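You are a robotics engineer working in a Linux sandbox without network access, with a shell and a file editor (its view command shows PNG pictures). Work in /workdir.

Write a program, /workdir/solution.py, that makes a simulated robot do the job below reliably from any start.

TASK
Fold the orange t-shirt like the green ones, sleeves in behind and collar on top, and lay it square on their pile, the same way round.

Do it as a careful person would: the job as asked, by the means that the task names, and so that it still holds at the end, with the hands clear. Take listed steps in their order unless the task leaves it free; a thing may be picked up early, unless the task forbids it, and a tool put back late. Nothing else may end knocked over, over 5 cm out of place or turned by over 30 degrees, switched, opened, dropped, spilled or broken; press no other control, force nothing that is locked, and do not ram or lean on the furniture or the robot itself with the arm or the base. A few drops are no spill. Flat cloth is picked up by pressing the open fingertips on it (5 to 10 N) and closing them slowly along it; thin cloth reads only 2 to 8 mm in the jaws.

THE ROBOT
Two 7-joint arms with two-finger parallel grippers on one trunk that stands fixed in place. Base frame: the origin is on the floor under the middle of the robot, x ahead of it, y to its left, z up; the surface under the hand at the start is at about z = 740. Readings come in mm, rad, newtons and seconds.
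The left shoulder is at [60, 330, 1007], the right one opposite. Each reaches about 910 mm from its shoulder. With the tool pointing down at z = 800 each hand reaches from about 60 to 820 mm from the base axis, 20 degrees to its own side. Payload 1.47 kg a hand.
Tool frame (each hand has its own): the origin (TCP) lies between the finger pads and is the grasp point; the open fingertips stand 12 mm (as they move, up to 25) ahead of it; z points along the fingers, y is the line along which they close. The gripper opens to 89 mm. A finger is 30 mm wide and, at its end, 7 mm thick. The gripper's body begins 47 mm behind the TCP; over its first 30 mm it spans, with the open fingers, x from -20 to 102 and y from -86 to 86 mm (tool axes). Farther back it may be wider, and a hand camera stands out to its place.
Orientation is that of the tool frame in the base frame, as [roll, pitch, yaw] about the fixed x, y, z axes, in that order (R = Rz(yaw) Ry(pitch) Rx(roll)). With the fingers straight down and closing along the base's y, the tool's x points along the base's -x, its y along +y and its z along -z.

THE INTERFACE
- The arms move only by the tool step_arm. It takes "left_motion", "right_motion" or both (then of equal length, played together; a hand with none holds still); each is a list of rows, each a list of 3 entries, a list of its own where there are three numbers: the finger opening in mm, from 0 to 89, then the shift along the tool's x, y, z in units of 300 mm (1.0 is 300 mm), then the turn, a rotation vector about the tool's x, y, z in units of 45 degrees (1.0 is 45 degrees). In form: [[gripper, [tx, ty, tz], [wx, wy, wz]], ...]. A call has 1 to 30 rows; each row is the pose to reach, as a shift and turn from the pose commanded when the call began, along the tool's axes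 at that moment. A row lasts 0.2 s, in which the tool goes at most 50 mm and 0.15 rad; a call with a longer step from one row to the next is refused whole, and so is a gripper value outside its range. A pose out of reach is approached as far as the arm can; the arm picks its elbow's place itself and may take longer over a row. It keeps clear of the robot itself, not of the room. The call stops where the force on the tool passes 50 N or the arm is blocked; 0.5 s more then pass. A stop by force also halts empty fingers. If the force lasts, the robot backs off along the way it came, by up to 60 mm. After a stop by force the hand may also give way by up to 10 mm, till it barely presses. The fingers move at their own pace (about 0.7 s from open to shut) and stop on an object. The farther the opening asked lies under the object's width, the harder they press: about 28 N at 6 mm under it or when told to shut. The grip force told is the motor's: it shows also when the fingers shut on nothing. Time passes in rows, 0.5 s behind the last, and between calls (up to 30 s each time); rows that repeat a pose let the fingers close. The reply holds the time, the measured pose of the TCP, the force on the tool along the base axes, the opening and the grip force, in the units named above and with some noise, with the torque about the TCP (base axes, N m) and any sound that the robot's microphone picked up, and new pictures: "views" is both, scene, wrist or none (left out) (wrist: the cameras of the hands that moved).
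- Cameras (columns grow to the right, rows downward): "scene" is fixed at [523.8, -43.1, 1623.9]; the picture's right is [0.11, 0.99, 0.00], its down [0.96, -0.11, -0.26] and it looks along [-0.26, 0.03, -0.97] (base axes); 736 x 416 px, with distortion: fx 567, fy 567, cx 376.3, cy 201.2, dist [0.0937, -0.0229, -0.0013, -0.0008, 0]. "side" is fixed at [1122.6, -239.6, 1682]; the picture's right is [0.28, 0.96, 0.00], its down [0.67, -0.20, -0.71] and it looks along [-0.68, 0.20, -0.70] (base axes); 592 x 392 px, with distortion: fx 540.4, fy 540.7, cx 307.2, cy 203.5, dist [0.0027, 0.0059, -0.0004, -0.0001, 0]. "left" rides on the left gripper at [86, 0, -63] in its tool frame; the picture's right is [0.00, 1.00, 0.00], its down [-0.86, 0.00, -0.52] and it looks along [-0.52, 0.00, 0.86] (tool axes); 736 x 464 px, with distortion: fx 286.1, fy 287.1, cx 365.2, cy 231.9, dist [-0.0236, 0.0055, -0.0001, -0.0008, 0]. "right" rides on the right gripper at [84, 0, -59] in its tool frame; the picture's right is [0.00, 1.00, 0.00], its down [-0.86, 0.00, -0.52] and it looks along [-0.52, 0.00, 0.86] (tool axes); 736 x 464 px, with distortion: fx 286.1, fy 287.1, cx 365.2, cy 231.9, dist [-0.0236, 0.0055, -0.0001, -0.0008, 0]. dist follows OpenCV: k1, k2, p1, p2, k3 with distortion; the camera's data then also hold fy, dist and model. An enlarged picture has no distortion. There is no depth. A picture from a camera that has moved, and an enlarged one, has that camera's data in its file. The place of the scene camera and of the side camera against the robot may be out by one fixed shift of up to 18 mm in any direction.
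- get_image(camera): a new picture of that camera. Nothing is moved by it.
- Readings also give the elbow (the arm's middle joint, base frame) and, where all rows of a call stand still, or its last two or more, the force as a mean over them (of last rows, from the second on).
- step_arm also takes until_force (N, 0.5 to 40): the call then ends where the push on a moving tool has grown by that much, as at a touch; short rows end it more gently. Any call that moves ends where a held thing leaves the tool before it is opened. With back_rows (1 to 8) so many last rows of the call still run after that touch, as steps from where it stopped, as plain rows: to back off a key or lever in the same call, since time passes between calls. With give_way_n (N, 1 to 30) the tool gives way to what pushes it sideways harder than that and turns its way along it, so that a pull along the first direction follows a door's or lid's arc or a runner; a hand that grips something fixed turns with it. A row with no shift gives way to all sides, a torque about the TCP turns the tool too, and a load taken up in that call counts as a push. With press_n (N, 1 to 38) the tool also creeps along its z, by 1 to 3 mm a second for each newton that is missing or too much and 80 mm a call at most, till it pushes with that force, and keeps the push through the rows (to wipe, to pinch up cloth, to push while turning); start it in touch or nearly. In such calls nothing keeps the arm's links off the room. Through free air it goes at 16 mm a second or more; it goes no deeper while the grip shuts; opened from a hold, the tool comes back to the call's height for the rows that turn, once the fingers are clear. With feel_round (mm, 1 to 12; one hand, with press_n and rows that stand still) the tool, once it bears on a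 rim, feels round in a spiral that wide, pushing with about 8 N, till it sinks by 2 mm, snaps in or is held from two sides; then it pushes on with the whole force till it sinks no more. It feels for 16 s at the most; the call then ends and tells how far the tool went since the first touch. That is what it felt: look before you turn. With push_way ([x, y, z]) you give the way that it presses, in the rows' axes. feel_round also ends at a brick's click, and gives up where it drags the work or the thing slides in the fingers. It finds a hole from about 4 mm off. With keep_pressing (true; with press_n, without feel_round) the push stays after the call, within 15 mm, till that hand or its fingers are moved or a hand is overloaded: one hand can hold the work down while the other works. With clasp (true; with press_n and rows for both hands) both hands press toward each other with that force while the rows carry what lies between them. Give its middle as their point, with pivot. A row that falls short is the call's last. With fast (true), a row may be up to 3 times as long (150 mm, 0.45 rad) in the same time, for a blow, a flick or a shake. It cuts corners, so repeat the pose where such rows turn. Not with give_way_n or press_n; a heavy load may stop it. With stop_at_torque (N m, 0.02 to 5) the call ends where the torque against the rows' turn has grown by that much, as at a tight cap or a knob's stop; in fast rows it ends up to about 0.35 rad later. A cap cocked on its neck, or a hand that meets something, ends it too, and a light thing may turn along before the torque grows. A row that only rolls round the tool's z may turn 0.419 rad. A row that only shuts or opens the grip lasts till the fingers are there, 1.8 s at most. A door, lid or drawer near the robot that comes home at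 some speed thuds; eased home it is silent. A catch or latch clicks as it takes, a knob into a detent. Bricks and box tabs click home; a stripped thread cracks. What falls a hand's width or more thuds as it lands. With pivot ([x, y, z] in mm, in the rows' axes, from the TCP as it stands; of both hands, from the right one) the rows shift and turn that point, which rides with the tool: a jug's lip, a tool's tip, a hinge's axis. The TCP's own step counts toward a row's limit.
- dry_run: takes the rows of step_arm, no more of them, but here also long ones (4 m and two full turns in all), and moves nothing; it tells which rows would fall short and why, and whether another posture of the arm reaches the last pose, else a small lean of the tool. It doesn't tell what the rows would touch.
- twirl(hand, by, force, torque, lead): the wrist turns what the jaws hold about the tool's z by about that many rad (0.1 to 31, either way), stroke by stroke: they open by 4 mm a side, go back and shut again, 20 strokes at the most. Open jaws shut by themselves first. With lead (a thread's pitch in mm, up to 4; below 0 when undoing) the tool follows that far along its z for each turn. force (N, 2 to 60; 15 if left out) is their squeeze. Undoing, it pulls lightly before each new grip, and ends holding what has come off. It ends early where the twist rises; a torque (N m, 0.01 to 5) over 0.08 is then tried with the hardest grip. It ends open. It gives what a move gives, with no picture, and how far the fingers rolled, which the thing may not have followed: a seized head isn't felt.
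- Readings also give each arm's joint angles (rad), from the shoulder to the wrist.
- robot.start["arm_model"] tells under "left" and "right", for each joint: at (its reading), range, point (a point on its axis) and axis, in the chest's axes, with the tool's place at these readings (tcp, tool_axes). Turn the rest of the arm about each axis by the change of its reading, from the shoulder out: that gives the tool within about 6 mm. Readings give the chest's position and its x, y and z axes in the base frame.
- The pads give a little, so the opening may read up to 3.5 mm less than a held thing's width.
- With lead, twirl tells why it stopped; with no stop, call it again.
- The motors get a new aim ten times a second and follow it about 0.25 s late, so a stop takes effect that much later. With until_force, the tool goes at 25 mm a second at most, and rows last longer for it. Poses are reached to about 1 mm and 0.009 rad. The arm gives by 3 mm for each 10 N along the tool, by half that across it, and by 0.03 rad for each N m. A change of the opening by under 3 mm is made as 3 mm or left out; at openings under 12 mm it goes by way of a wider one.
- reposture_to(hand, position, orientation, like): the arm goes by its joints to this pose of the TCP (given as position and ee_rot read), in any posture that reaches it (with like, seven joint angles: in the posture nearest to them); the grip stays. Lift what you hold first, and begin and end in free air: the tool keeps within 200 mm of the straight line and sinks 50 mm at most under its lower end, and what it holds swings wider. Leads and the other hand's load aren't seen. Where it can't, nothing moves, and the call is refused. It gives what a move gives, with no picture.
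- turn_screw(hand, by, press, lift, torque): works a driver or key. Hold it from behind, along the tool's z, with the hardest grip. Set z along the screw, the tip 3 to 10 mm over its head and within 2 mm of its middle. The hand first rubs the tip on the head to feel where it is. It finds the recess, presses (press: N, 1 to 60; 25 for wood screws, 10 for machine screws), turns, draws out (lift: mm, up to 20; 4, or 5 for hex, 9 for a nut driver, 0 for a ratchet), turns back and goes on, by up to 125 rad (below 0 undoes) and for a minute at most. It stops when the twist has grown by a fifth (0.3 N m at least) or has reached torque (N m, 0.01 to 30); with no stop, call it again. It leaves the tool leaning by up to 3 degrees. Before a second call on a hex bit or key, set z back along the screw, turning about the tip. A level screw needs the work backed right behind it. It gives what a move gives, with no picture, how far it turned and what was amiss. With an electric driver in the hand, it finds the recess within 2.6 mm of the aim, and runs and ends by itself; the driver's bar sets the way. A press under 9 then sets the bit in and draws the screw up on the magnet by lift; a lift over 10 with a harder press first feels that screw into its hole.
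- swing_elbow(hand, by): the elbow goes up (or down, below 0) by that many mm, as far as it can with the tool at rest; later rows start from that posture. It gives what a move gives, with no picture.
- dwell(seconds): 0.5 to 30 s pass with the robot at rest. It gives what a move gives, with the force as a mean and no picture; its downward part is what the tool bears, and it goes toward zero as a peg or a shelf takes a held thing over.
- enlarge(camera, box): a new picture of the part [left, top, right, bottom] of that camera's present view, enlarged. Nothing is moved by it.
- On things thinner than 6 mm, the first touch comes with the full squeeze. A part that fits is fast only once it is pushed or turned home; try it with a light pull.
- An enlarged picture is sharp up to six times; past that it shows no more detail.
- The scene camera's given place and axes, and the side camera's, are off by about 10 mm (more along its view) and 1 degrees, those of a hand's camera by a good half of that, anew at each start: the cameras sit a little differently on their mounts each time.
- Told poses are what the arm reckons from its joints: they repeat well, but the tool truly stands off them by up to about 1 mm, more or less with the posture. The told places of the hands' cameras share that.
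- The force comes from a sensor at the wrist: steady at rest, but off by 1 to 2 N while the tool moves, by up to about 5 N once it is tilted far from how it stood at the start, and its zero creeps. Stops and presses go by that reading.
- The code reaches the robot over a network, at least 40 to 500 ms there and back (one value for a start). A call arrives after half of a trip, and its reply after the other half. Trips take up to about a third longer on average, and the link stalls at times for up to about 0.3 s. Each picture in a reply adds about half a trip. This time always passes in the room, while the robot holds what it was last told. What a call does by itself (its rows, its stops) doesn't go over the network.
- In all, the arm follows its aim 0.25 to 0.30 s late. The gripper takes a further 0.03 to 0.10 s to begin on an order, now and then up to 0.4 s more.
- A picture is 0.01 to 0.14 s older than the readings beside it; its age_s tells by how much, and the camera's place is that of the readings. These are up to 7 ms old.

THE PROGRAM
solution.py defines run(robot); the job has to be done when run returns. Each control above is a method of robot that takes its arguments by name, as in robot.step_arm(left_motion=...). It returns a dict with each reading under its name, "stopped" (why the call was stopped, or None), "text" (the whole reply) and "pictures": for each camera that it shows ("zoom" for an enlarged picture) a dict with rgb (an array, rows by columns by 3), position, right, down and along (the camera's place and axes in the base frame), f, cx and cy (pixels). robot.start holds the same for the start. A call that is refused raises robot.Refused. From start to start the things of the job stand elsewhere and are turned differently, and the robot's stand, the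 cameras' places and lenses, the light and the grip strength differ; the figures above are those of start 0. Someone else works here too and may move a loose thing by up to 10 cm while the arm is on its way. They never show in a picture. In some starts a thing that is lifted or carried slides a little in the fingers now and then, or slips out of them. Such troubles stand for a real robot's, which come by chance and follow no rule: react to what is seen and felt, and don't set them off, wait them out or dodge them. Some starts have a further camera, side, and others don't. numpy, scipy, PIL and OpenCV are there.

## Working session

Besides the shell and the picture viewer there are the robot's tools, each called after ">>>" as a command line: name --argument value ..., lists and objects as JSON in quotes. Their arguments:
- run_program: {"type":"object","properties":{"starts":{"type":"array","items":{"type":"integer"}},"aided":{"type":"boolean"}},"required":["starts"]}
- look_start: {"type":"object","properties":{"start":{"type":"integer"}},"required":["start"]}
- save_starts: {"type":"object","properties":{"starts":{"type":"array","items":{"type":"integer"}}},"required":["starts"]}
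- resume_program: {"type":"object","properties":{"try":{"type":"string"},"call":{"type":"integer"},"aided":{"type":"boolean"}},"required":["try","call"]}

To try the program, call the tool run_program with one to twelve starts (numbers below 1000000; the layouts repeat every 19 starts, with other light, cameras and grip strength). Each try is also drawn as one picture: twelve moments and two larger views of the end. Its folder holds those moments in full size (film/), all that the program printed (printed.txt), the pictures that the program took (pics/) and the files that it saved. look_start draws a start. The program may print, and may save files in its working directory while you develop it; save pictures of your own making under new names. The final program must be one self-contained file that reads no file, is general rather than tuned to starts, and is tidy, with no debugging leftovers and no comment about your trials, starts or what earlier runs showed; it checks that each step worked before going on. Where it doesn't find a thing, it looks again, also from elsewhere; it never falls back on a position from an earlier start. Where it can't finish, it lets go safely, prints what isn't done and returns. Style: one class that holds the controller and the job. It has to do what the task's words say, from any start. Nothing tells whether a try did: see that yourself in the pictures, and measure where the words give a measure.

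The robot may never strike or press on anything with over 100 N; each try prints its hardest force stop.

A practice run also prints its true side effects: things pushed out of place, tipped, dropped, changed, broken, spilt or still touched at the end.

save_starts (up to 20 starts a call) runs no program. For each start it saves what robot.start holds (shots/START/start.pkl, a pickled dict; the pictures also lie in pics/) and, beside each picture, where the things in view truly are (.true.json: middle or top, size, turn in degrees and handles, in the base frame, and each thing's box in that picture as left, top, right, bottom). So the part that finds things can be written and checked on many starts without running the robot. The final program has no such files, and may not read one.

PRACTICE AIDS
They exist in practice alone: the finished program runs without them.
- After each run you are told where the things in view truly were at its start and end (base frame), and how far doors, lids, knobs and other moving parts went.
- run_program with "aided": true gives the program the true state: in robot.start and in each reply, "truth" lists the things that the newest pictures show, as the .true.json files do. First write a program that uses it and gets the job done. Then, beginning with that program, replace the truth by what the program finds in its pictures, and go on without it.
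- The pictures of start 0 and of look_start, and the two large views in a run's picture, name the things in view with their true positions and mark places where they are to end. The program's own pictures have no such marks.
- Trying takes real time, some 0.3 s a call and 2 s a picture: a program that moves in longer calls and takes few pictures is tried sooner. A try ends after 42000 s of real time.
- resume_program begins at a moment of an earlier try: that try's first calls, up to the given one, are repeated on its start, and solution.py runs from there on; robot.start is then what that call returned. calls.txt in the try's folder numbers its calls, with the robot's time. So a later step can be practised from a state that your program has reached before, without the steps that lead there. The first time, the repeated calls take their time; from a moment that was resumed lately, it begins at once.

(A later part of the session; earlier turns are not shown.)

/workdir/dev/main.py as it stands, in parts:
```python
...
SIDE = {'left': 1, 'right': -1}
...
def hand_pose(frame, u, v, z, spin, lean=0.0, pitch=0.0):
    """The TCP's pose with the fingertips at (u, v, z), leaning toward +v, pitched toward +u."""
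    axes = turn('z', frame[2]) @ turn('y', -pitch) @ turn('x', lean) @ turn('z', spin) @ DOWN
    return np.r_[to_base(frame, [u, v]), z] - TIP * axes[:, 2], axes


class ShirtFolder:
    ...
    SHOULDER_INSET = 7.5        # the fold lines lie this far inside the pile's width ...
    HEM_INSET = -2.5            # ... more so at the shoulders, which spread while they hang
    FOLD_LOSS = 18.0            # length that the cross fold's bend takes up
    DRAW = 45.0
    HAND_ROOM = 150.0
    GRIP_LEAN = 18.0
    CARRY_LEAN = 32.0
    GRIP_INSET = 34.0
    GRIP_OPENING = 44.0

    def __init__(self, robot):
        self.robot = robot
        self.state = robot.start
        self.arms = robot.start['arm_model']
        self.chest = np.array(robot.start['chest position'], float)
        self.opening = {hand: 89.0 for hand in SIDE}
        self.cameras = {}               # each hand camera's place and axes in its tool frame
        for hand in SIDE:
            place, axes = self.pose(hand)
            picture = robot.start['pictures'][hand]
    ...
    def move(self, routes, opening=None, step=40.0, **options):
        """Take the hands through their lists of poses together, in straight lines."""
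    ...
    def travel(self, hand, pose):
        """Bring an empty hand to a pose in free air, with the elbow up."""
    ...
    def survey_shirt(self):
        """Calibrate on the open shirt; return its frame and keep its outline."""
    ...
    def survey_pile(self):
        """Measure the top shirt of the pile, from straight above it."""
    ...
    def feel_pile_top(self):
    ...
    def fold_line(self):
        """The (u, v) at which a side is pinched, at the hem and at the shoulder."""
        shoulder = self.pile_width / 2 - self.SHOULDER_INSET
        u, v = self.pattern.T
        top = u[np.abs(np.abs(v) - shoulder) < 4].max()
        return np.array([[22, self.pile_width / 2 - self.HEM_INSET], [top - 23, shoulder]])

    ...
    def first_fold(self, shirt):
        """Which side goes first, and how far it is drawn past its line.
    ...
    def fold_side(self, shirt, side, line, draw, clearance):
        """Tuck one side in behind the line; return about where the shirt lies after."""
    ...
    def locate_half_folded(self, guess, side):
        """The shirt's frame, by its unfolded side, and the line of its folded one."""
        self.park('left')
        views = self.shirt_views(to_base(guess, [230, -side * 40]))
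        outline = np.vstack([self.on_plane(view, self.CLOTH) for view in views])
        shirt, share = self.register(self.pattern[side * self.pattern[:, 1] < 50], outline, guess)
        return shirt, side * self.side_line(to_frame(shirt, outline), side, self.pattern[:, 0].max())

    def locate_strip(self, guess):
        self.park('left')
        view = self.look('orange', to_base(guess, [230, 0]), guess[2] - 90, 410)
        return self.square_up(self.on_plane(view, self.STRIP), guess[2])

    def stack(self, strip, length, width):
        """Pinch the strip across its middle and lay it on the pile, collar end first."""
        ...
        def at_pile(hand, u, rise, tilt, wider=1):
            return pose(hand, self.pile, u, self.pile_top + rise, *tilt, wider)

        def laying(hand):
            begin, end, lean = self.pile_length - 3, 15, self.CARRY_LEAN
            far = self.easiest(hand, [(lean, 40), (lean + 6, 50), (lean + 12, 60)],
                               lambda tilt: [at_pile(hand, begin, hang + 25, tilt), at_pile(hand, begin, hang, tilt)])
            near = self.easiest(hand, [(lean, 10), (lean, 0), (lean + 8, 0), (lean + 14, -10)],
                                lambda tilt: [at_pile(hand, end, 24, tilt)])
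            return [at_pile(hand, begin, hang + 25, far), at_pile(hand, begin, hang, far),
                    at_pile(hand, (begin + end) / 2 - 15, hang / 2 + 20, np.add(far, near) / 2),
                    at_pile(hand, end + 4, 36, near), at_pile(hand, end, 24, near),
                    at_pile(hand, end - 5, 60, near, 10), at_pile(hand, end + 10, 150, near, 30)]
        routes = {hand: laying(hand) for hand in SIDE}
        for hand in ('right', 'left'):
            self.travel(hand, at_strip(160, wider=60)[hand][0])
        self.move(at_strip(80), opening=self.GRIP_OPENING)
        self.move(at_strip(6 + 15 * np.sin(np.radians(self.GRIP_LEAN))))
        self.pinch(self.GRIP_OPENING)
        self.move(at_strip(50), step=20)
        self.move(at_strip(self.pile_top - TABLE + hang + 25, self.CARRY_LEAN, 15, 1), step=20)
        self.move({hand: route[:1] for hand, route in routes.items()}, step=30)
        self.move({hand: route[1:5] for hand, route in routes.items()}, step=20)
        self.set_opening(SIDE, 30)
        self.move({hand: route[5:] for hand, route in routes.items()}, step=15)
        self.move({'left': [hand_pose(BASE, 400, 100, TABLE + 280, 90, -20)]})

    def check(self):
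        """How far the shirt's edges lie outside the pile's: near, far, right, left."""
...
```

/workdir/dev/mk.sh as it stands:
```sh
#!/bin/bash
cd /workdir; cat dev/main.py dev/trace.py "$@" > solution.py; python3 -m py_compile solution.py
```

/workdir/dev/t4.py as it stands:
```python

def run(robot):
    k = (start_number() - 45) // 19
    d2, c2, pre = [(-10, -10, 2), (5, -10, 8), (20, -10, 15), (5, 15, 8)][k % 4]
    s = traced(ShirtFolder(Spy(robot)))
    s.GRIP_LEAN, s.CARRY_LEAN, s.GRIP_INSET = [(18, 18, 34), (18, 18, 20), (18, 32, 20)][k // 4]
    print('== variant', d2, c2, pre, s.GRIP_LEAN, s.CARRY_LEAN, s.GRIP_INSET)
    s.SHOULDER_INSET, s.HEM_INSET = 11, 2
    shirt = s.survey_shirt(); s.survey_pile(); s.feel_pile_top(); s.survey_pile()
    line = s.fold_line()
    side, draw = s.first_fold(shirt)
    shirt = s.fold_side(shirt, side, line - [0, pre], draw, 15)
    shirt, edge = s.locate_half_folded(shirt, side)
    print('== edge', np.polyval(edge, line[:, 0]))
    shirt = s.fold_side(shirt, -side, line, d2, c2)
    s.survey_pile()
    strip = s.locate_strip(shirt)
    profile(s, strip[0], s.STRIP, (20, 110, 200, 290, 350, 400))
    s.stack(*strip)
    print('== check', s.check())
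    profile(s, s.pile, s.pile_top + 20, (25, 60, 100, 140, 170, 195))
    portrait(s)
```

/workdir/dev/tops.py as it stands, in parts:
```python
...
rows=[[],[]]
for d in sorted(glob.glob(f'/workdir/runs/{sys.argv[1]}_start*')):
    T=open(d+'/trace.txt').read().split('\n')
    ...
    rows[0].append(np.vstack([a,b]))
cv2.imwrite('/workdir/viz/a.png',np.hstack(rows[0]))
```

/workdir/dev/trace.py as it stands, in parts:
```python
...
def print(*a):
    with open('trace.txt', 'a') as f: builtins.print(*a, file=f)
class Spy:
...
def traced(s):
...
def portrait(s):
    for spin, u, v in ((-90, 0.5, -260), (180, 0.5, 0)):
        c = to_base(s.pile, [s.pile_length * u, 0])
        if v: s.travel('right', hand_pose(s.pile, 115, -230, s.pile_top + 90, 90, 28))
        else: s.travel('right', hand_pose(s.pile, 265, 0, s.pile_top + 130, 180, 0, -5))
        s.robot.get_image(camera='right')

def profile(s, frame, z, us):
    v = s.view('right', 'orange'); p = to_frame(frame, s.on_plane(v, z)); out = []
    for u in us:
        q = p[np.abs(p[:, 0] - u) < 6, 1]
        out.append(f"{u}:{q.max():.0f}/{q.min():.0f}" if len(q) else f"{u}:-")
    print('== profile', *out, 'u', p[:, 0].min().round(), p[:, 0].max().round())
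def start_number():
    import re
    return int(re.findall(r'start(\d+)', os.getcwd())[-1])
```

>>> run_program --starts '[45,64,83,102,121,140,159,178,197,216,235,254]' --aided true

```text
start 45: the program ran to its end; ended at 160 s after 74 calls; force stops 0; side effects: none; picture: runs/014_start45/film.png
truly, at the start (base frame, mm): orange t-shirt middle [470.0, 42.0, 742.0], its own corners (two of the hem, then the upper outer ends) [[230.0, 196.0, 742.0], [248.0, -137.0, 742.0], [598.0, -204.0, 743.0], [571.0, 300.0, 743.0]], the middle of its top edge [673.0, 52.0, 742.0], 100% lying open; folded green t-shirt middle [387.0, -375.0, 771.0], turned -80.0 degrees; folded green t-shirt middle [398.0, -363.0, 750.0], turned -83.0 degrees
truly, at the end (base frame, mm): orange t-shirt middle [379.0, -373.0, 797.0], its own corners (two of the hem, then the upper outer ends) [[440.0, -285.0, 786.0], [465.0, -407.0, 788.0], [441.0, -344.0, 790.0], [452.0, -368.0, 783.0]], the middle of its top edge [494.0, -353.0, 783.0], 29% lying open; folded green t-shirt middle [387.0, -375.0, 771.0], turned -80.0 degrees; folded green t-shirt middle [398.0, -363.0, 750.0], turned -83.0 degrees

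start 64: the program ran to its end; ended at 179 s after 74 calls; force stops 0; side effects: none; picture: runs/014_start64/film.png
truly, at the start (base frame, mm): orange t-shirt middle [470.0, 42.0, 742.0], its own corners (two of the hem, then the upper outer ends) [[230.0, 196.0, 742.0], [248.0, -137.0, 742.0], [598.0, -204.0, 743.0], [571.0, 300.0, 743.0]], the middle of its top edge [673.0, 52.0, 742.0], 100% lying open; folded green t-shirt middle [387.0, -375.0, 771.0], turned -80.0 degrees; folded green t-shirt middle [398.0, -363.0, 750.0], turned -83.0 degrees
truly, at the end (base frame, mm): orange t-shirt middle [376.0, -383.0, 797.0], its own corners (two of the hem, then the upper outer ends) [[439.0, -340.0, 791.0], [469.0, -453.0, 783.0], [441.0, -355.0, 792.0], [445.0, -420.0, 800.0]], the middle of its top edge [488.0, -349.0, 783.0], 29% lying open; folded green t-shirt middle [387.0, -375.0, 771.0], turned -80.0 degrees; folded green t-shirt middle [398.0, -363.0, 750.0], turned -83.0 degrees

start 83: the program ran to its end; ended at 174 s after 74 calls; force stops 0; side effects: none; picture: runs/014_start83/film.png
truly, at the start (base frame, mm): orange t-shirt middle [470.0, 42.0, 742.0], its own corners (two of the hem, then the upper outer ends) [[230.0, 196.0, 742.0], [248.0, -137.0, 742.0], [598.0, -204.0, 743.0], [571.0, 300.0, 743.0]], the middle of its top edge [673.0, 52.0, 742.0], 100% lying open; folded green t-shirt middle [387.0, -375.0, 771.0], turned -80.0 degrees; folded green t-shirt middle [398.0, -363.0, 750.0], turned -83.0 degrees
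truly, at the end (base frame, mm): orange t-shirt middle [379.0, -375.0, 798.0], its own corners (two of the hem, then the upper outer ends) [[436.0, -292.0, 786.0], [434.0, -377.0, 784.0], [448.0, -377.0, 800.0], [450.0, -384.0, 798.0]], the middle of its top edge [498.0, -356.0, 783.0], 30% lying open; folded green t-shirt middle [387.0, -375.0, 771.0], turned -80.0 degrees; folded green t-shirt middle [398.0, -363.0, 750.0], turned -83.0 degrees

start 102: the program ran to its end; ended at 164 s after 74 calls; force stops 0; side effects: none; picture: runs/014_start102/film.png
truly, at the start (base frame, mm): orange t-shirt middle [470.0, 42.0, 742.0], its own corners (two of the hem, then the upper outer ends) [[230.0, 196.0, 742.0], [248.0, -137.0, 742.0], [598.0, -204.0, 743.0], [571.0, 300.0, 743.0]], the middle of its top edge [673.0, 52.0, 742.0], 100% lying open; folded green t-shirt middle [387.0, -375.0, 771.0], turned -80.0 degrees; folded green t-shirt middle [398.0, -363.0, 750.0], turned -83.0 degrees
truly, at the end (base frame, mm): orange t-shirt middle [373.0, -378.0, 797.0], its own corners (two of the hem, then the upper outer ends) [[439.0, -319.0, 784.0], [436.0, -425.0, 793.0], [440.0, -377.0, 789.0], [440.0, -372.0, 806.0]], the middle of its top edge [488.0, -333.0, 783.0], 31% lying open; folded green t-shirt middle [387.0, -375.0, 771.0], turned -80.0 degrees; folded green t-shirt middle [398.0, -363.0, 750.0], turned -83.0 degrees

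start 121: the program ran to its end; ended at 168 s after 72 calls; force stops 0; side effects: none; picture: runs/014_start121/film.png
truly, at the start (base frame, mm): orange t-shirt middle [470.0, 42.0, 742.0], its own corners (two of the hem, then the upper outer ends) [[230.0, 196.0, 742.0], [248.0, -137.0, 742.0], [598.0, -204.0, 743.0], [571.0, 300.0, 743.0]], the middle of its top edge [673.0, 52.0, 742.0], 100% lying open; folded green t-shirt middle [387.0, -375.0, 771.0], turned -80.0 degrees; folded green t-shirt middle [398.0, -363.0, 750.0], turned -83.0 degrees
truly, at the end (base frame, mm): orange t-shirt middle [379.0, -380.0, 797.0], its own corners (two of the hem, then the upper outer ends) [[444.0, -333.0, 788.0], [470.0, -435.0, 783.0], [442.0, -408.0, 806.0], [437.0, -396.0, 807.0]], the middle of its top edge [487.0, -342.0, 783.0], 28% lying open; folded green t-shirt middle [387.0, -375.0, 771.0], turned -80.0 degrees; folded green t-shirt middle [398.0, -363.0, 750.0], turned -83.0 degrees

start 140: the program ran to its end; ended at 167 s after 72 calls; force stops 0; side effects: none; picture: runs/014_start140/film.png
truly, at the start (base frame, mm): orange t-shirt middle [470.0, 42.0, 742.0], its own corners (two of the hem, then the upper outer ends) [[230.0, 196.0, 742.0], [248.0, -137.0, 742.0], [598.0, -204.0, 743.0], [571.0, 300.0, 743.0]], the middle of its top edge [673.0, 52.0, 742.0], 100% lying open; folded green t-shirt middle [387.0, -375.0, 771.0], turned -80.0 degrees; folded green t-shirt middle [398.0, -363.0, 750.0], turned -83.0 degrees
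truly, at the end (base frame, mm): orange t-shirt middle [381.0, -380.0, 796.0], its own corners (two of the hem, then the upper outer ends) [[446.0, -300.0, 789.0], [478.0, -443.0, 783.0], [433.0, -359.0, 786.0], [455.0, -381.0, 786.0]], the middle of its top edge [495.0, -351.0, 783.0], 30% lying open; folded green t-shirt middle [387.0, -375.0, 771.0], turned -80.0 degrees; folded green t-shirt middle [398.0, -363.0, 750.0], turned -83.0 degrees

start 159: the program ran to its end; ended at 167 s after 74 calls; force stops 0; side effects: none; picture: runs/014_start159/film.png
truly, at the start (base frame, mm): orange t-shirt middle [470.0, 42.0, 742.0], its own corners (two of the hem, then the upper outer ends) [[230.0, 196.0, 742.0], [248.0, -137.0, 742.0], [598.0, -204.0, 743.0], [571.0, 300.0, 743.0]], the middle of its top edge [673.0, 52.0, 742.0], 100% lying open; folded green t-shirt middle [387.0, -375.0, 771.0], turned -80.0 degrees; folded green t-shirt middle [398.0, -363.0, 750.0], turned -83.0 degrees
truly, at the end (base frame, mm): orange t-shirt middle [381.0, -375.0, 797.0], its own corners (two of the hem, then the upper outer ends) [[455.0, -297.0, 789.0], [449.0, -413.0, 787.0], [443.0, -366.0, 784.0], [463.0, -379.0, 796.0]], the middle of its top edge [496.0, -341.0, 783.0], 30% lying open; folded green t-shirt middle [387.0, -375.0, 771.0], turned -80.0 degrees; folded green t-shirt middle [398.0, -363.0, 750.0], turned -83.0 degrees

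start 178: the program ran to its end; ended at 162 s after 72 calls; force stops 0; side effects: none; picture: runs/014_start178/film.png
truly, at the start (base frame, mm): orange t-shirt middle [470.0, 42.0, 742.0], its own corners (two of the hem, then the upper outer ends) [[230.0, 196.0, 742.0], [248.0, -137.0, 742.0], [598.0, -204.0, 743.0], [571.0, 300.0, 743.0]], the middle of its top edge [673.0, 52.0, 742.0], 100% lying open; folded green t-shirt middle [387.0, -375.0, 771.0], turned -80.0 degrees; folded green t-shirt middle [398.0, -363.0, 750.0], turned -83.0 degrees
truly, at the end (base frame, mm): orange t-shirt middle [377.0, -370.0, 796.0], its own corners (two of the hem, then the upper outer ends) [[432.0, -314.0, 789.0], [448.0, -411.0, 791.0], [443.0, -368.0, 783.0], [442.0, -343.0, 782.0]], the middle of its top edge [493.0, -333.0, 783.0], 33% lying open; folded green t-shirt middle [387.0, -375.0, 771.0], turned -80.0 degrees; folded green t-shirt middle [398.0, -363.0, 750.0], turned -83.0 degrees

start 197: the program ran to its end; ended at 183 s after 74 calls; force stops 0; side effects: none; picture: runs/014_start197/film.png
truly, at the start (base frame, mm): orange t-shirt middle [470.0, 42.0, 742.0], its own corners (two of the hem, then the upper outer ends) [[230.0, 196.0, 742.0], [248.0, -137.0, 742.0], [598.0, -204.0, 743.0], [571.0, 300.0, 743.0]], the middle of its top edge [673.0, 52.0, 742.0], 100% lying open; folded green t-shirt middle [387.0, -375.0, 771.0], turned -80.0 degrees; folded green t-shirt middle [398.0, -363.0, 750.0], turned -83.0 degrees
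truly, at the end (base frame, mm): orange t-shirt middle [381.0, -380.0, 796.0], its own corners (two of the hem, then the upper outer ends) [[446.0, -311.0, 787.0], [448.0, -435.0, 798.0], [456.0, -376.0, 801.0], [458.0, -413.0, 808.0]], the middle of its top edge [496.0, -338.0, 781.0], 30% lying open; folded green t-shirt middle [387.0, -375.0, 771.0], turned -80.0 degrees; folded green t-shirt middle [398.0, -363.0, 750.0], turned -83.0 degrees

start 216: the program ran to its end; ended at 182 s after 74 calls; force stops 0; side effects: none; picture: runs/014_start216/film.png
truly, at the start (base frame, mm): orange t-shirt middle [470.0, 42.0, 742.0], its own corners (two of the hem, then the upper outer ends) [[230.0, 196.0, 742.0], [248.0, -137.0, 742.0], [598.0, -204.0, 743.0], [571.0, 300.0, 743.0]], the middle of its top edge [673.0, 52.0, 742.0], 100% lying open; folded green t-shirt middle [387.0, -375.0, 771.0], turned -80.0 degrees; folded green t-shirt middle [398.0, -363.0, 750.0], turned -83.0 degrees
truly, at the end (base frame, mm): orange t-shirt middle [381.0, -379.0, 797.0], its own corners (two of the hem, then the upper outer ends) [[450.0, -325.0, 786.0], [460.0, -405.0, 792.0], [430.0, -345.0, 792.0], [460.0, -397.0, 800.0]], the middle of its top edge [499.0, -353.0, 783.0], 29% lying open; folded green t-shirt middle [387.0, -375.0, 771.0], turned -80.0 degrees; folded green t-shirt middle [398.0, -363.0, 750.0], turned -83.0 degrees

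start 235: the program ran to its end; ended at 163 s after 72 calls; force stops 0; side effects: none; picture: runs/014_start235/film.png
truly, at the start (base frame, mm): orange t-shirt middle [470.0, 42.0, 742.0], its own corners (two of the hem, then the upper outer ends) [[230.0, 196.0, 742.0], [248.0, -137.0, 742.0], [598.0, -204.0, 743.0], [571.0, 300.0, 743.0]], the middle of its top edge [673.0, 52.0, 742.0], 100% lying open; folded green t-shirt middle [387.0, -375.0, 771.0], turned -80.0 degrees; folded green t-shirt middle [398.0, -363.0, 750.0], turned -83.0 degrees
truly, at the end (base frame, mm): orange t-shirt middle [379.0, -381.0, 793.0], its own corners (two of the hem, then the upper outer ends) [[434.0, -327.0, 786.0], [461.0, -476.0, 749.0], [465.0, -413.0, 783.0], [448.0, -395.0, 785.0]], the middle of its top edge [490.0, -327.0, 783.0], 33% lying open; folded green t-shirt middle [387.0, -375.0, 771.0], turned -80.0 degrees; folded green t-shirt middle [398.0, -363.0, 750.0], turned -83.0 degrees

start 254: the program ran to its end; ended at 176 s after 74 calls; force stops 0; side effects: none; picture: runs/014_start254/film.png
truly, at the start (base frame, mm): orange t-shirt middle [470.0, 42.0, 742.0], its own corners (two of the hem, then the upper outer ends) [[230.0, 196.0, 742.0], [248.0, -137.0, 742.0], [598.0, -204.0, 743.0], [571.0, 300.0, 743.0]], the middle of its top edge [673.0, 52.0, 742.0], 100% lying open; folded green t-shirt middle [387.0, -375.0, 771.0], turned -80.0 degrees; folded green t-shirt middle [398.0, -363.0, 750.0], turned -83.0 degrees
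truly, at the end (base frame, mm): orange t-shirt middle [375.0, -375.0, 796.0], its own corners (two of the hem, then the upper outer ends) [[432.0, -310.0, 784.0], [433.0, -415.0, 802.0], [441.0, -371.0, 784.0], [445.0, -370.0, 793.0]], the middle of its top edge [496.0, -339.0, 783.0], 32% lying open; folded green t-shirt middle [387.0, -375.0, 771.0], turned -80.0 degrees; folded green t-shirt middle [398.0, -363.0, 750.0], turned -83.0 degrees
```

```bash
cd /workdir && cat > dev/short.py <<'E'
import sys,glob,re
ds=sorted(glob.glob(f'/workdir/runs/{sys.argv[1]}_start*'),key=lambda d:int(d.split('start')[-1]))
for d in ds:
    T=open(d+'/trace.txt').read().split('\n'); print('#',d.split('_')[-1],*[l[3:] for l in T if l.startswith('== variant')], *[l[3:] for l in T if l.startswith('== edge')])
    tr=[l for l in T if 'TRUE' in l][-2:]; pr=[l for l in T if 'profile' in l][-2:]
    for t,p in zip(tr,pr):
        t=t.replace('.0','').replace(', ',',').replace('[[','[').replace(']]',']').replace('],[','|')
        print('  ',p[11:].replace('.0',''),t[t.index('own'):t.index('open')])
    for l in T:
        if '!!' in l and 'force on the tool changed' not in l or 'REFUSED' in l: print(l[:200])
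E
python3 dev/short.py 014; sed -i "s/sorted(glob.glob(f'\/workdir\/runs\/{sys.argv\[1\]}_start\*'))/sorted(glob.glob(f'\/workdir\/runs\/{sys.argv[1]}_start*'),key=lambda d:int(d.split('start')[-1]))/" dev/tops.py; python3 - <<'E'
s=open('/workdir/dev/tops.py').read()
s=s.replace("cv2.imwrite('/workdir/viz/a.png',np.hstack(rows[0]))","""R=rows[0]
if len(R)>8:
    while len(R)%2: R.append(R[0]*0)
    im=np.vstack([np.hstack(R[:len(R)//2]),np.hstack(R[len(R)//2:])]); im=cv2.resize(im,None,fx=.85,fy=.85,interpolation=cv2.INTER_AREA)
else: im=np.hstack(R)
cv2.imwrite('/workdir/viz/a.png',im)""")
open('/workdir/dev/tops.py','w').write(s)
E
python3 dev/tops.py 014
```

```text
# start45 variant -10 -10 2 18 18 34 edge [85.8 76.3]
   20:86/-84 110:83/-84 200:82/-82 290:78/-81 350:79/-76 400:81/-78 u -3 443 own [1,24|1,-4|347,-25|339,-52] neck [430.   -1.3] top 765 
   25:82/-84 60:90/-85 100:96/-86 140:106/-93 170:102/-95 195:102/-95 u -5 230 own [182,77|183,-48|172,19|178,-7] neck [222.   -0.5] top 820 
# start64 variant 5 -10 8 18 18 34 edge [77. 69.]
   20:82/-85 110:83/-81 200:80/-81 290:77/-78 350:79/-74 400:82/-73 u -3 445 own [-1,17|6,-8|343,-1|341,-55] neck [432.2   7.5] top 765 
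   25:80/-86 60:83/-92 100:85/-103 140:93/-112 170:95/-102 195:93/-101 u -6 225 own [170,24|177,-92|169,9|160,-55] neck [216.5   6. ] top 818 
# start83 variant 20 -10 15 18 18 34 edge [77.2 43.5]
   20:88/-85 110:84/-84 200:83/-84 290:80/-80 350:81/-79 400:84/-78 u -3 442 own [-0,23|4,-7|343,-33|336,-36] neck [429.7   3.2] top 766 
   25:82/-84 60:90/-88 100:100/-89 140:108/-94 170:102/-97 195:96/-97 u -4 232 own [177,72|158,-11|172,-14|173,-21] neck [225.2  -3. ] top 821 
# start102 variant 5 15 8 18 18 34 edge [76.8 64.5]
   20:90/-90 110:89/-89 200:91/-91 290:89/-90 350:91/-89 400:95/-88 u -6 444 own [-0,26|9,-28|348,-46|348,-61] neck [432.6  15.9] top 766 
   25:91/-94 60:93/-97 100:99/-103 140:106/-106 170:107/-108 195:104/-107 u -8 230 own [174,45|150,-58|163,-12|164,-7] neck [218.9  22.1] top 821 
# start121 variant -10 -10 2 18 18 20 edge [85.8 74.8]
   20:82/-85 110:82/-81 200:80/-79 290:77/-78 350:77/-76 400:80/-76 u -2 444 own [2,16|2,-7|339,-41|338,-32] neck [431.   -2.2] top 767 
   25:80/-82 60:83/-88 100:89/-95 140:96/-103 170:99/-97 195:97/-94 u -5 229 own [178,29|183,-76|161,-44|159,-32] neck [218.1  11.6] top 823 
# start140 variant 5 -10 8 18 18 20 edge [74.7 64.6]
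   20:84/-85 110:83/-81 200:81/-82 290:78/-79 350:78/-77 400:83/-75 u -4 446 own [2,17|4,-2|347,-1|347,-63] neck [432.9   2. ] top 767 
   25:79/-82 60:83/-89 100:89/-100 140:99/-109 170:103/-112 195:104/-109 u -4 232 own [186,61|189,-85|162,6|179,-20] neck [223.9   1.7] top 824 
# start159 variant 20 -10 15 18 18 20 edge [75.8 44.5]
   20:82/-85 110:84/-84 200:85/-85 290:83/-84 350:83/-83 400:89/-82 u -4 445 own [2,19|12,-8|355,-3|347,-75] neck [433.   15.9] top 763 
   25:86/-88 60:90/-89 100:96/-94 140:109/-100 170:109/-101 195:100/-101 u -5 234 own [195,63|166,-50|170,-2|187,-19] neck [226.4  12. ] top 821 
# start178 variant 5 15 8 18 18 20 edge [79.8 64.4]
   20:88/-87 110:88/-89 200:90/-88 290:89/-89 350:91/-90 400:92/-87 u -7 443 own [2,21|3,-24|346,-18|340,-26] neck [430.3   8.1] top 764 
   25:95/-88 60:101/-91 100:114/-97 140:120/-103 170:117/-102 195:104/-101 u -7 232 own [167,51|164,-47|167,-4|171,21] neck [223.4  20.6] top 817 
# start197 variant -10 -10 2 18 32 20 edge [84.6 76.6]
   20:82/-84 110:81/-79 200:80/-81 290:77/-78 350:79/-75 400:83/-75 u -3 446 own [2,10|4,-10|343,-24|338,-48] neck [432.6   3.4] top 767 
   25:79/-81 60:84/-87 100:88/-96 140:94/-100 170:96/-102 195:97/-102 u -5 235 own [183,51|161,-71|180,-15|175,-52] neck [227.   14.4] top 818 
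# start216 variant 5 -10 8 18 32 20 edge [74.2 62.2]
   20:82/-86 110:79/-78 200:79/-78 290:75/-76 350:77/-75 400:79/-72 u -3 442 own [0,18|-1,-15|338,1|346,-60] neck [429.8  -3.5] top 770 
   25:80/-82 60:83/-87 100:88/-90 140:97/-96 170:99/-100 195:96/-99 u -2 232 own [183,36|177,-45|160,20|179,-37] neck [225.7  -1.4] top 818 
# start235 variant 20 -10 15 18 32 20 edge [70.7 65.7]
   20:87/-87 110:88/-87 200:87/-89 290:85/-85 350:88/-83 400:92/-81 u -4 447 own [-1,19|9,-19|342,-14|345,-73] neck [431.5  17.6] top 768 
   25:91/-88 60:95/-98 100:102/-110 140:112/-118 170:111/-119 195:108/-115 u -7 234 own [166,39|166,-113|181,-51|168,-31] neck [221.5  28.7] top 816 
# start254 variant 5 15 8 18 32 20 edge [78.2 66.4]
   20:93/-94 110:93/-92 200:92/-94 290:90/-90 350:91/-88 400:93/-87 u -7 442 own [-1,26|4,-27|350,-14|340,-32] neck [428.3   9.4] top 765 
   25:92/-89 60:96/-91 100:99/-95 140:107/-99 170:105/-99 195:104/-98 u -7 235 own [169,54|149,-49|166,-7|170,-7] neck [226.   13.5] top 819 
```

View /workdir/viz/a.png

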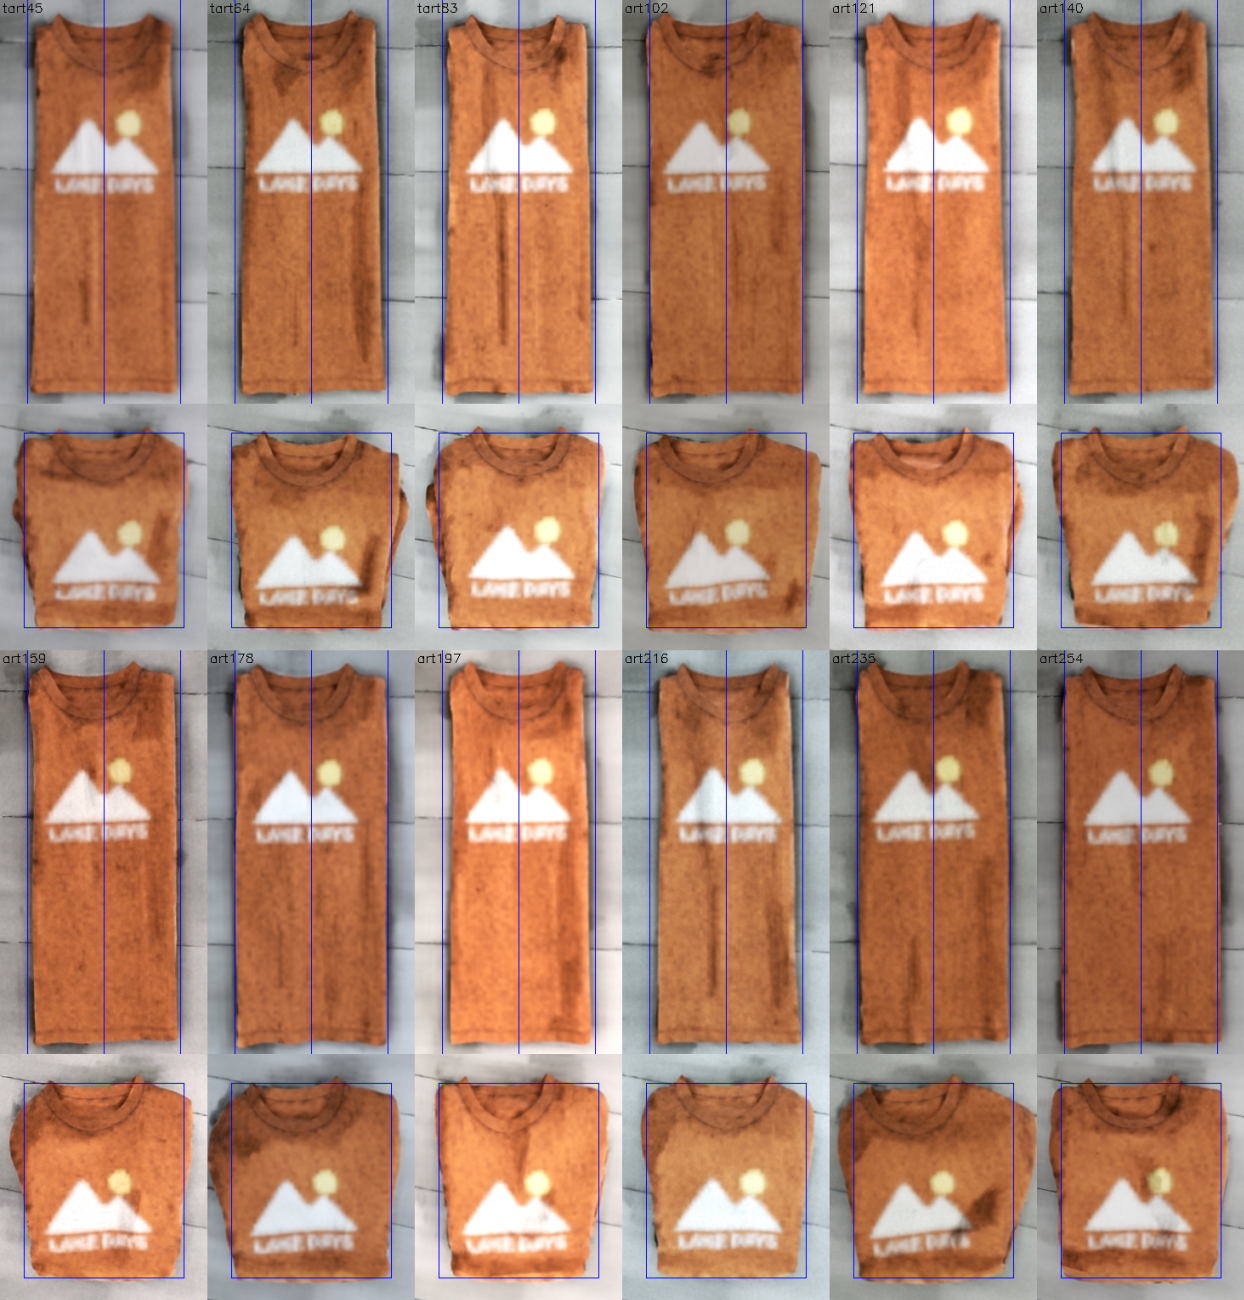

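```bash
cd /workdir && python3 - <<'E'
s=open('dev/main.py').read()
s=s.replace('''            return [at_pile(hand, begin, hang + 25, far), at_pile(hand, begin, hang, far),
                    at_pile(hand, (begin + end) / 2 - 15, hang / 2 + 20, np.add(far, near) / 2),''','''            return [at_pile(hand, begin, hang + 25, far, -self.GATHER), at_pile(hand, begin, hang, far, -self.GATHER),
                    at_pile(hand, (begin + end) / 2 - 15, hang / 2 + 20, np.add(far, near) / 2, -self.GATHER * self.MID),''')
s=s.replace("    GRIP_OPENING = 44.0\n","    GRIP_OPENING = 44.0\n    GATHER = 0.0\n    MID = 0.5\n")
s=s.replace("self.CARRY_LEAN, 15, 1), step=20)","self.CARRY_LEAN, 15, -self.GATHER * self.EARLY), step=20)")
s=s.replace("    MID = 0.5\n","    MID = 0.5\n    EARLY = 1.0\n")
open('dev/main.py','w').write(s)
open('dev/t4.py','w').write('''
def pat(s, u, inner, lean):
    def at(v, rise):
        return {h: [hand_pose(s.pile, u, SIDE[h] * (v + 15), s.pile_top + rise, 90, -SIDE[h] * lean)] for h in SIDE}
    for h in ('right', 'left'): s.travel(h, at(135, 120)[h][0])
    s.move(at(135, 3), opening=50)
    s.move(at(inner, 3 + 15 * np.sin(np.radians(lean))), step=10)
    s.move(at(125, 12), step=15)
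    s.move(at(135, 120))
def run(robot):
    k = (start_number() - 273) // 19
    s = traced(ShirtFolder(Spy(robot)))
    s.GATHER = [12, 22, 32, 22][k % 4]
    if k % 4 == 3: s.MID = 0.9
    s.GRIP_LEAN, s.CARRY_LEAN, s.GRIP_INSET = [(20, 20, 24), (18, 34, 24), (5, 38, 24)][k // 4]
    inner = [80, 70, 60][k % 3]
    print('== variant', s.GATHER, s.MID, s.GRIP_LEAN, s.CARRY_LEAN, s.GRIP_INSET, 'pat', inner)
    s.SHOULDER_INSET, s.HEM_INSET = 3, -1
    shirt = s.survey_shirt(); s.survey_pile(); s.feel_pile_top(); s.survey_pile()
    line = s.fold_line()
    side, draw = s.first_fold(shirt)
    shirt = s.fold_side(shirt, side, line - [0, 2], draw, 15)
    shirt, edge = s.locate_half_folded(shirt, side)
    print('== edge', np.polyval(edge, line[:, 0]))
    shirt = s.fold_side(shirt, -side, line, -8, -10)
    s.survey_pile()
    strip = s.locate_strip(shirt)
    profile(s, strip[0], s.STRIP, (20, 110, 200, 290, 350, 400))
    s.stack(*strip)
    print('== check', s.check())
    profile(s, s.pile, s.pile_top + 20, (25, 60, 100, 140, 170, 195))
    pat(s, 155, inner, 15)
    print('== check', s.check())
    profile(s, s.pile, s.pile_top + 20, (25, 60, 100, 140, 170, 195))
    portrait(s)
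''')
s=open('dev/short.py').read().replace('[-2:]','[-int(sys.argv[2]):]'); open('dev/short.py','w').write(s)
E
dev/mk.sh dev/t4.py
```

```text
(no output)
```

>>> run_program --starts '[273,292,311,330,349,368,387,406,425,444,463,482]' --aided true

```text
start 273: the program ran to its end; ended at 218 s after 85 calls; force stops 0; side effects: none; picture: runs/015_start273/film.png
truly, at the start (base frame, mm): orange t-shirt middle [470.0, 42.0, 742.0], its own corners (two of the hem, then the upper outer ends) [[230.0, 196.0, 742.0], [248.0, -137.0, 742.0], [598.0, -204.0, 743.0], [571.0, 300.0, 743.0]], the middle of its top edge [673.0, 52.0, 742.0], 100% lying open; folded green t-shirt middle [387.0, -375.0, 771.0], turned -80.0 degrees; folded green t-shirt middle [398.0, -363.0, 750.0], turned -83.0 degrees
truly, at the end (base frame, mm): orange t-shirt middle [373.0, -380.0, 796.0], its own corners (two of the hem, then the upper outer ends) [[427.0, -310.0, 787.0], [475.0, -414.0, 786.0], [424.0, -338.0, 786.0], [444.0, -410.0, 802.0]], the middle of its top edge [490.0, -358.0, 783.0], 28% lying open; folded green t-shirt middle [387.0, -375.0, 771.0], turned -80.0 degrees; folded green t-shirt middle [398.0, -363.0, 750.0], turned -83.0 degrees

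start 292: the program ran to its end; ended at 173 s after 85 calls; force stops 0; side effects: none; picture: runs/015_start292/film.png
truly, at the start (base frame, mm): orange t-shirt middle [470.0, 42.0, 742.0], its own corners (two of the hem, then the upper outer ends) [[230.0, 196.0, 742.0], [248.0, -137.0, 742.0], [598.0, -204.0, 743.0], [571.0, 300.0, 743.0]], the middle of its top edge [673.0, 52.0, 742.0], 100% lying open; folded green t-shirt middle [387.0, -375.0, 771.0], turned -80.0 degrees; folded green t-shirt middle [398.0, -363.0, 750.0], turned -83.0 degrees
truly, at the end (base frame, mm): orange t-shirt middle [378.0, -377.0, 797.0], its own corners (two of the hem, then the upper outer ends) [[449.0, -321.0, 789.0], [470.0, -397.0, 783.0], [421.0, -339.0, 787.0], [452.0, -394.0, 804.0]], the middle of its top edge [495.0, -350.0, 783.0], 28% lying open; folded green t-shirt middle [387.0, -375.0, 771.0], turned -80.0 degrees; folded green t-shirt middle [398.0, -363.0, 750.0], turned -83.0 degrees

start 311: the program ran to its end; ended at 177 s after 85 calls; force stops 0; side effects: none; picture: runs/015_start311/film.png
truly, at the start (base frame, mm): orange t-shirt middle [470.0, 42.0, 742.0], its own corners (two of the hem, then the upper outer ends) [[230.0, 196.0, 742.0], [248.0, -137.0, 742.0], [598.0, -204.0, 743.0], [571.0, 300.0, 743.0]], the middle of its top edge [673.0, 52.0, 742.0], 100% lying open; folded green t-shirt middle [387.0, -375.0, 771.0], turned -80.0 degrees; folded green t-shirt middle [398.0, -363.0, 750.0], turned -83.0 degrees
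truly, at the end (base frame, mm): orange t-shirt middle [375.0, -376.0, 798.0], its own corners (two of the hem, then the upper outer ends) [[447.0, -332.0, 786.0], [458.0, -402.0, 789.0], [432.0, -329.0, 795.0], [450.0, -395.0, 803.0]], the middle of its top edge [491.0, -354.0, 783.0], 27% lying open; folded green t-shirt middle [387.0, -375.0, 771.0], turned -80.0 degrees; folded green t-shirt middle [398.0, -363.0, 750.0], turned -83.0 degrees

start 330: the program ran to its end; ended at 198 s after 85 calls; force stops 0; side effects: none; picture: runs/015_start330/film.png
truly, at the start (base frame, mm): orange t-shirt middle [470.0, 42.0, 742.0], its own corners (two of the hem, then the upper outer ends) [[230.0, 196.0, 742.0], [248.0, -137.0, 742.0], [598.0, -204.0, 743.0], [571.0, 300.0, 743.0]], the middle of its top edge [673.0, 52.0, 742.0], 100% lying open; folded green t-shirt middle [387.0, -375.0, 771.0], turned -80.0 degrees; folded green t-shirt middle [398.0, -363.0, 750.0], turned -83.0 degrees
truly, at the end (base frame, mm): orange t-shirt middle [378.0, -375.0, 800.0], its own corners (two of the hem, then the upper outer ends) [[447.0, -321.0, 785.0], [444.0, -386.0, 789.0], [440.0, -351.0, 800.0], [454.0, -402.0, 798.0]], the middle of its top edge [496.0, -349.0, 783.0], 28% lying open; folded green t-shirt middle [387.0, -375.0, 771.0], turned -80.0 degrees; folded green t-shirt middle [398.0, -363.0, 750.0], turned -83.0 degrees

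start 349: the program ran to its end; ended at 198 s after 86 calls; force stops 0; side effects: none; picture: runs/015_start349/film.png
truly, at the start (base frame, mm): orange t-shirt middle [470.0, 42.0, 742.0], its own corners (two of the hem, then the upper outer ends) [[230.0, 196.0, 742.0], [248.0, -137.0, 742.0], [598.0, -204.0, 743.0], [571.0, 300.0, 743.0]], the middle of its top edge [673.0, 52.0, 742.0], 100% lying open; folded green t-shirt middle [387.0, -375.0, 771.0], turned -80.0 degrees; folded green t-shirt middle [398.0, -363.0, 750.0], turned -83.0 degrees
truly, at the end (base frame, mm): orange t-shirt middle [376.0, -378.0, 797.0], its own corners (two of the hem, then the upper outer ends) [[434.0, -307.0, 786.0], [448.0, -400.0, 788.0], [412.0, -328.0, 799.0], [460.0, -394.0, 803.0]], the middle of its top edge [499.0, -360.0, 783.0], 28% lying open; folded green t-shirt middle [387.0, -375.0, 771.0], turned -80.0 degrees; folded green t-shirt middle [398.0, -363.0, 750.0], turned -83.0 degrees

start 368: the program ran to its end; ended at 185 s after 85 calls; force stops 0; side effects: none; picture: runs/015_start368/film.png
truly, at the start (base frame, mm): orange t-shirt middle [470.0, 42.0, 742.0], its own corners (two of the hem, then the upper outer ends) [[230.0, 196.0, 742.0], [248.0, -137.0, 742.0], [598.0, -204.0, 743.0], [571.0, 300.0, 743.0]], the middle of its top edge [673.0, 52.0, 742.0], 100% lying open; folded green t-shirt middle [387.0, -375.0, 771.0], turned -80.0 degrees; folded green t-shirt middle [398.0, -363.0, 750.0], turned -83.0 degrees
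truly, at the end (base frame, mm): orange t-shirt middle [378.0, -380.0, 797.0], its own corners (two of the hem, then the upper outer ends) [[420.0, -356.0, 784.0], [437.0, -381.0, 786.0], [429.0, -336.0, 796.0], [453.0, -400.0, 804.0]], the middle of its top edge [495.0, -355.0, 783.0], 27% lying open; folded green t-shirt middle [387.0, -375.0, 771.0], turned -80.0 degrees; folded green t-shirt middle [398.0, -363.0, 750.0], turned -83.0 degrees

start 387: the program ran to its end; ended at 189 s after 85 calls; force stops 0; side effects: none; picture: runs/015_start387/film.png
truly, at the start (base frame, mm): orange t-shirt middle [470.0, 42.0, 742.0], its own corners (two of the hem, then the upper outer ends) [[230.0, 196.0, 742.0], [248.0, -137.0, 742.0], [598.0, -204.0, 743.0], [571.0, 300.0, 743.0]], the middle of its top edge [673.0, 52.0, 742.0], 100% lying open; folded green t-shirt middle [387.0, -375.0, 771.0], turned -80.0 degrees; folded green t-shirt middle [398.0, -363.0, 750.0], turned -83.0 degrees
truly, at the end (base frame, mm): orange t-shirt middle [376.0, -373.0, 799.0], its own corners (two of the hem, then the upper outer ends) [[446.0, -303.0, 787.0], [460.0, -392.0, 783.0], [411.0, -342.0, 792.0], [456.0, -380.0, 793.0]], the middle of its top edge [492.0, -353.0, 783.0], 28% lying open; folded green t-shirt middle [387.0, -375.0, 771.0], turned -80.0 degrees; folded green t-shirt middle [398.0, -363.0, 750.0], turned -83.0 degrees

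start 406: the program ran to its end; ended at 180 s after 83 calls; force stops 0; side effects: none; picture: runs/015_start406/film.png
truly, at the start (base frame, mm): orange t-shirt middle [470.0, 42.0, 742.0], its own corners (two of the hem, then the upper outer ends) [[230.0, 196.0, 742.0], [248.0, -137.0, 742.0], [598.0, -204.0, 743.0], [571.0, 300.0, 743.0]], the middle of its top edge [673.0, 52.0, 742.0], 100% lying open; folded green t-shirt middle [387.0, -375.0, 771.0], turned -80.0 degrees; folded green t-shirt middle [398.0, -363.0, 750.0], turned -83.0 degrees
truly, at the end (base frame, mm): orange t-shirt middle [374.0, -375.0, 799.0], its own corners (two of the hem, then the upper outer ends) [[437.0, -337.0, 785.0], [443.0, -386.0, 786.0], [431.0, -317.0, 792.0], [450.0, -414.0, 797.0]], the middle of its top edge [492.0, -357.0, 783.0], 27% lying open; folded green t-shirt middle [387.0, -375.0, 771.0], turned -80.0 degrees; folded green t-shirt middle [398.0, -363.0, 750.0], turned -83.0 degrees

start 425: the program ran to its end; ended at 188 s after 85 calls; force stops 0; side effects: none; picture: runs/015_start425/film.png
truly, at the start (base frame, mm): orange t-shirt middle [470.0, 41.0, 742.0], its own corners (two of the hem, then the upper outer ends) [[230.0, 195.0, 742.0], [248.0, -137.0, 742.0], [598.0, -205.0, 743.0], [571.0, 299.0, 743.0]], the middle of its top edge [673.0, 52.0, 742.0], 100% lying open; folded green t-shirt middle [387.0, -375.0, 771.0], turned -80.0 degrees; folded green t-shirt middle [398.0, -363.0, 750.0], turned -83.0 degrees
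truly, at the end (base frame, mm): orange t-shirt middle [367.0, -379.0, 798.0], its own corners (two of the hem, then the upper outer ends) [[428.0, -346.0, 785.0], [420.0, -414.0, 786.0], [440.0, -342.0, 783.0], [432.0, -406.0, 787.0]], the middle of its top edge [492.0, -341.0, 790.0], 27% lying open; folded green t-shirt middle [387.0, -375.0, 771.0], turned -80.0 degrees; folded green t-shirt middle [398.0, -363.0, 750.0], turned -83.0 degrees

start 444: the program ran to its end; ended at 181 s after 85 calls; force stops 0; side effects: none; picture: runs/015_start444/film.png
truly, at the start (base frame, mm): orange t-shirt middle [470.0, 42.0, 742.0], its own corners (two of the hem, then the upper outer ends) [[230.0, 196.0, 742.0], [248.0, -137.0, 742.0], [598.0, -204.0, 743.0], [571.0, 300.0, 743.0]], the middle of its top edge [673.0, 52.0, 742.0], 100% lying open; folded green t-shirt middle [387.0, -375.0, 771.0], turned -80.0 degrees; folded green t-shirt middle [398.0, -363.0, 750.0], turned -83.0 degrees
truly, at the end (base frame, mm): orange t-shirt middle [373.0, -379.0, 798.0], its own corners (two of the hem, then the upper outer ends) [[432.0, -331.0, 792.0], [447.0, -422.0, 786.0], [414.0, -363.0, 783.0], [460.0, -385.0, 794.0]], the middle of its top edge [493.0, -348.0, 783.0], 29% lying open; folded green t-shirt middle [387.0, -375.0, 771.0], turned -80.0 degrees; folded green t-shirt middle [398.0, -363.0, 750.0], turned -83.0 degrees

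start 463: the program ran to its end; ended at 211 s after 85 calls; force stops 0; side effects: none; picture: runs/015_start463/film.png
truly, at the start (base frame, mm): orange t-shirt middle [470.0, 42.0, 742.0], its own corners (two of the hem, then the upper outer ends) [[230.0, 196.0, 742.0], [248.0, -137.0, 742.0], [598.0, -204.0, 743.0], [571.0, 300.0, 743.0]], the middle of its top edge [673.0, 52.0, 742.0], 100% lying open; folded green t-shirt middle [387.0, -375.0, 771.0], turned -80.0 degrees; folded green t-shirt middle [398.0, -363.0, 750.0], turned -83.0 degrees
truly, at the end (base frame, mm): orange t-shirt middle [383.0, -387.0, 799.0], its own corners (two of the hem, then the upper outer ends) [[440.0, -333.0, 784.0], [417.0, -421.0, 786.0], [502.0, -461.0, 765.0], [457.0, -392.0, 783.0]], the middle of its top edge [491.0, -365.0, 783.0], 28% lying open; folded green t-shirt middle [387.0, -375.0, 771.0], turned -80.0 degrees; folded green t-shirt middle [398.0, -363.0, 750.0], turned -83.0 degrees

start 482: the program ran to its end; ended at 186 s after 85 calls; force stops 0; side effects: none; picture: runs/015_start482/film.png
truly, at the start (base frame, mm): orange t-shirt middle [470.0, 42.0, 742.0], its own corners (two of the hem, then the upper outer ends) [[230.0, 196.0, 742.0], [248.0, -137.0, 742.0], [598.0, -204.0, 743.0], [571.0, 300.0, 743.0]], the middle of its top edge [673.0, 52.0, 742.0], 100% lying open; folded green t-shirt middle [387.0, -375.0, 771.0], turned -80.0 degrees; folded green t-shirt middle [398.0, -363.0, 750.0], turned -83.0 degrees
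truly, at the end (base frame, mm): orange t-shirt middle [363.0, -379.0, 803.0], its own corners (two of the hem, then the upper outer ends) [[402.0, -355.0, 791.0], [419.0, -376.0, 790.0], [404.0, -386.0, 793.0], [446.0, -399.0, 791.0]], the middle of its top edge [484.0, -351.0, 783.0], 25% lying open; folded green t-shirt middle [387.0, -375.0, 771.0], turned -80.0 degrees; folded green t-shirt middle [398.0, -363.0, 750.0], turned -83.0 degrees
```

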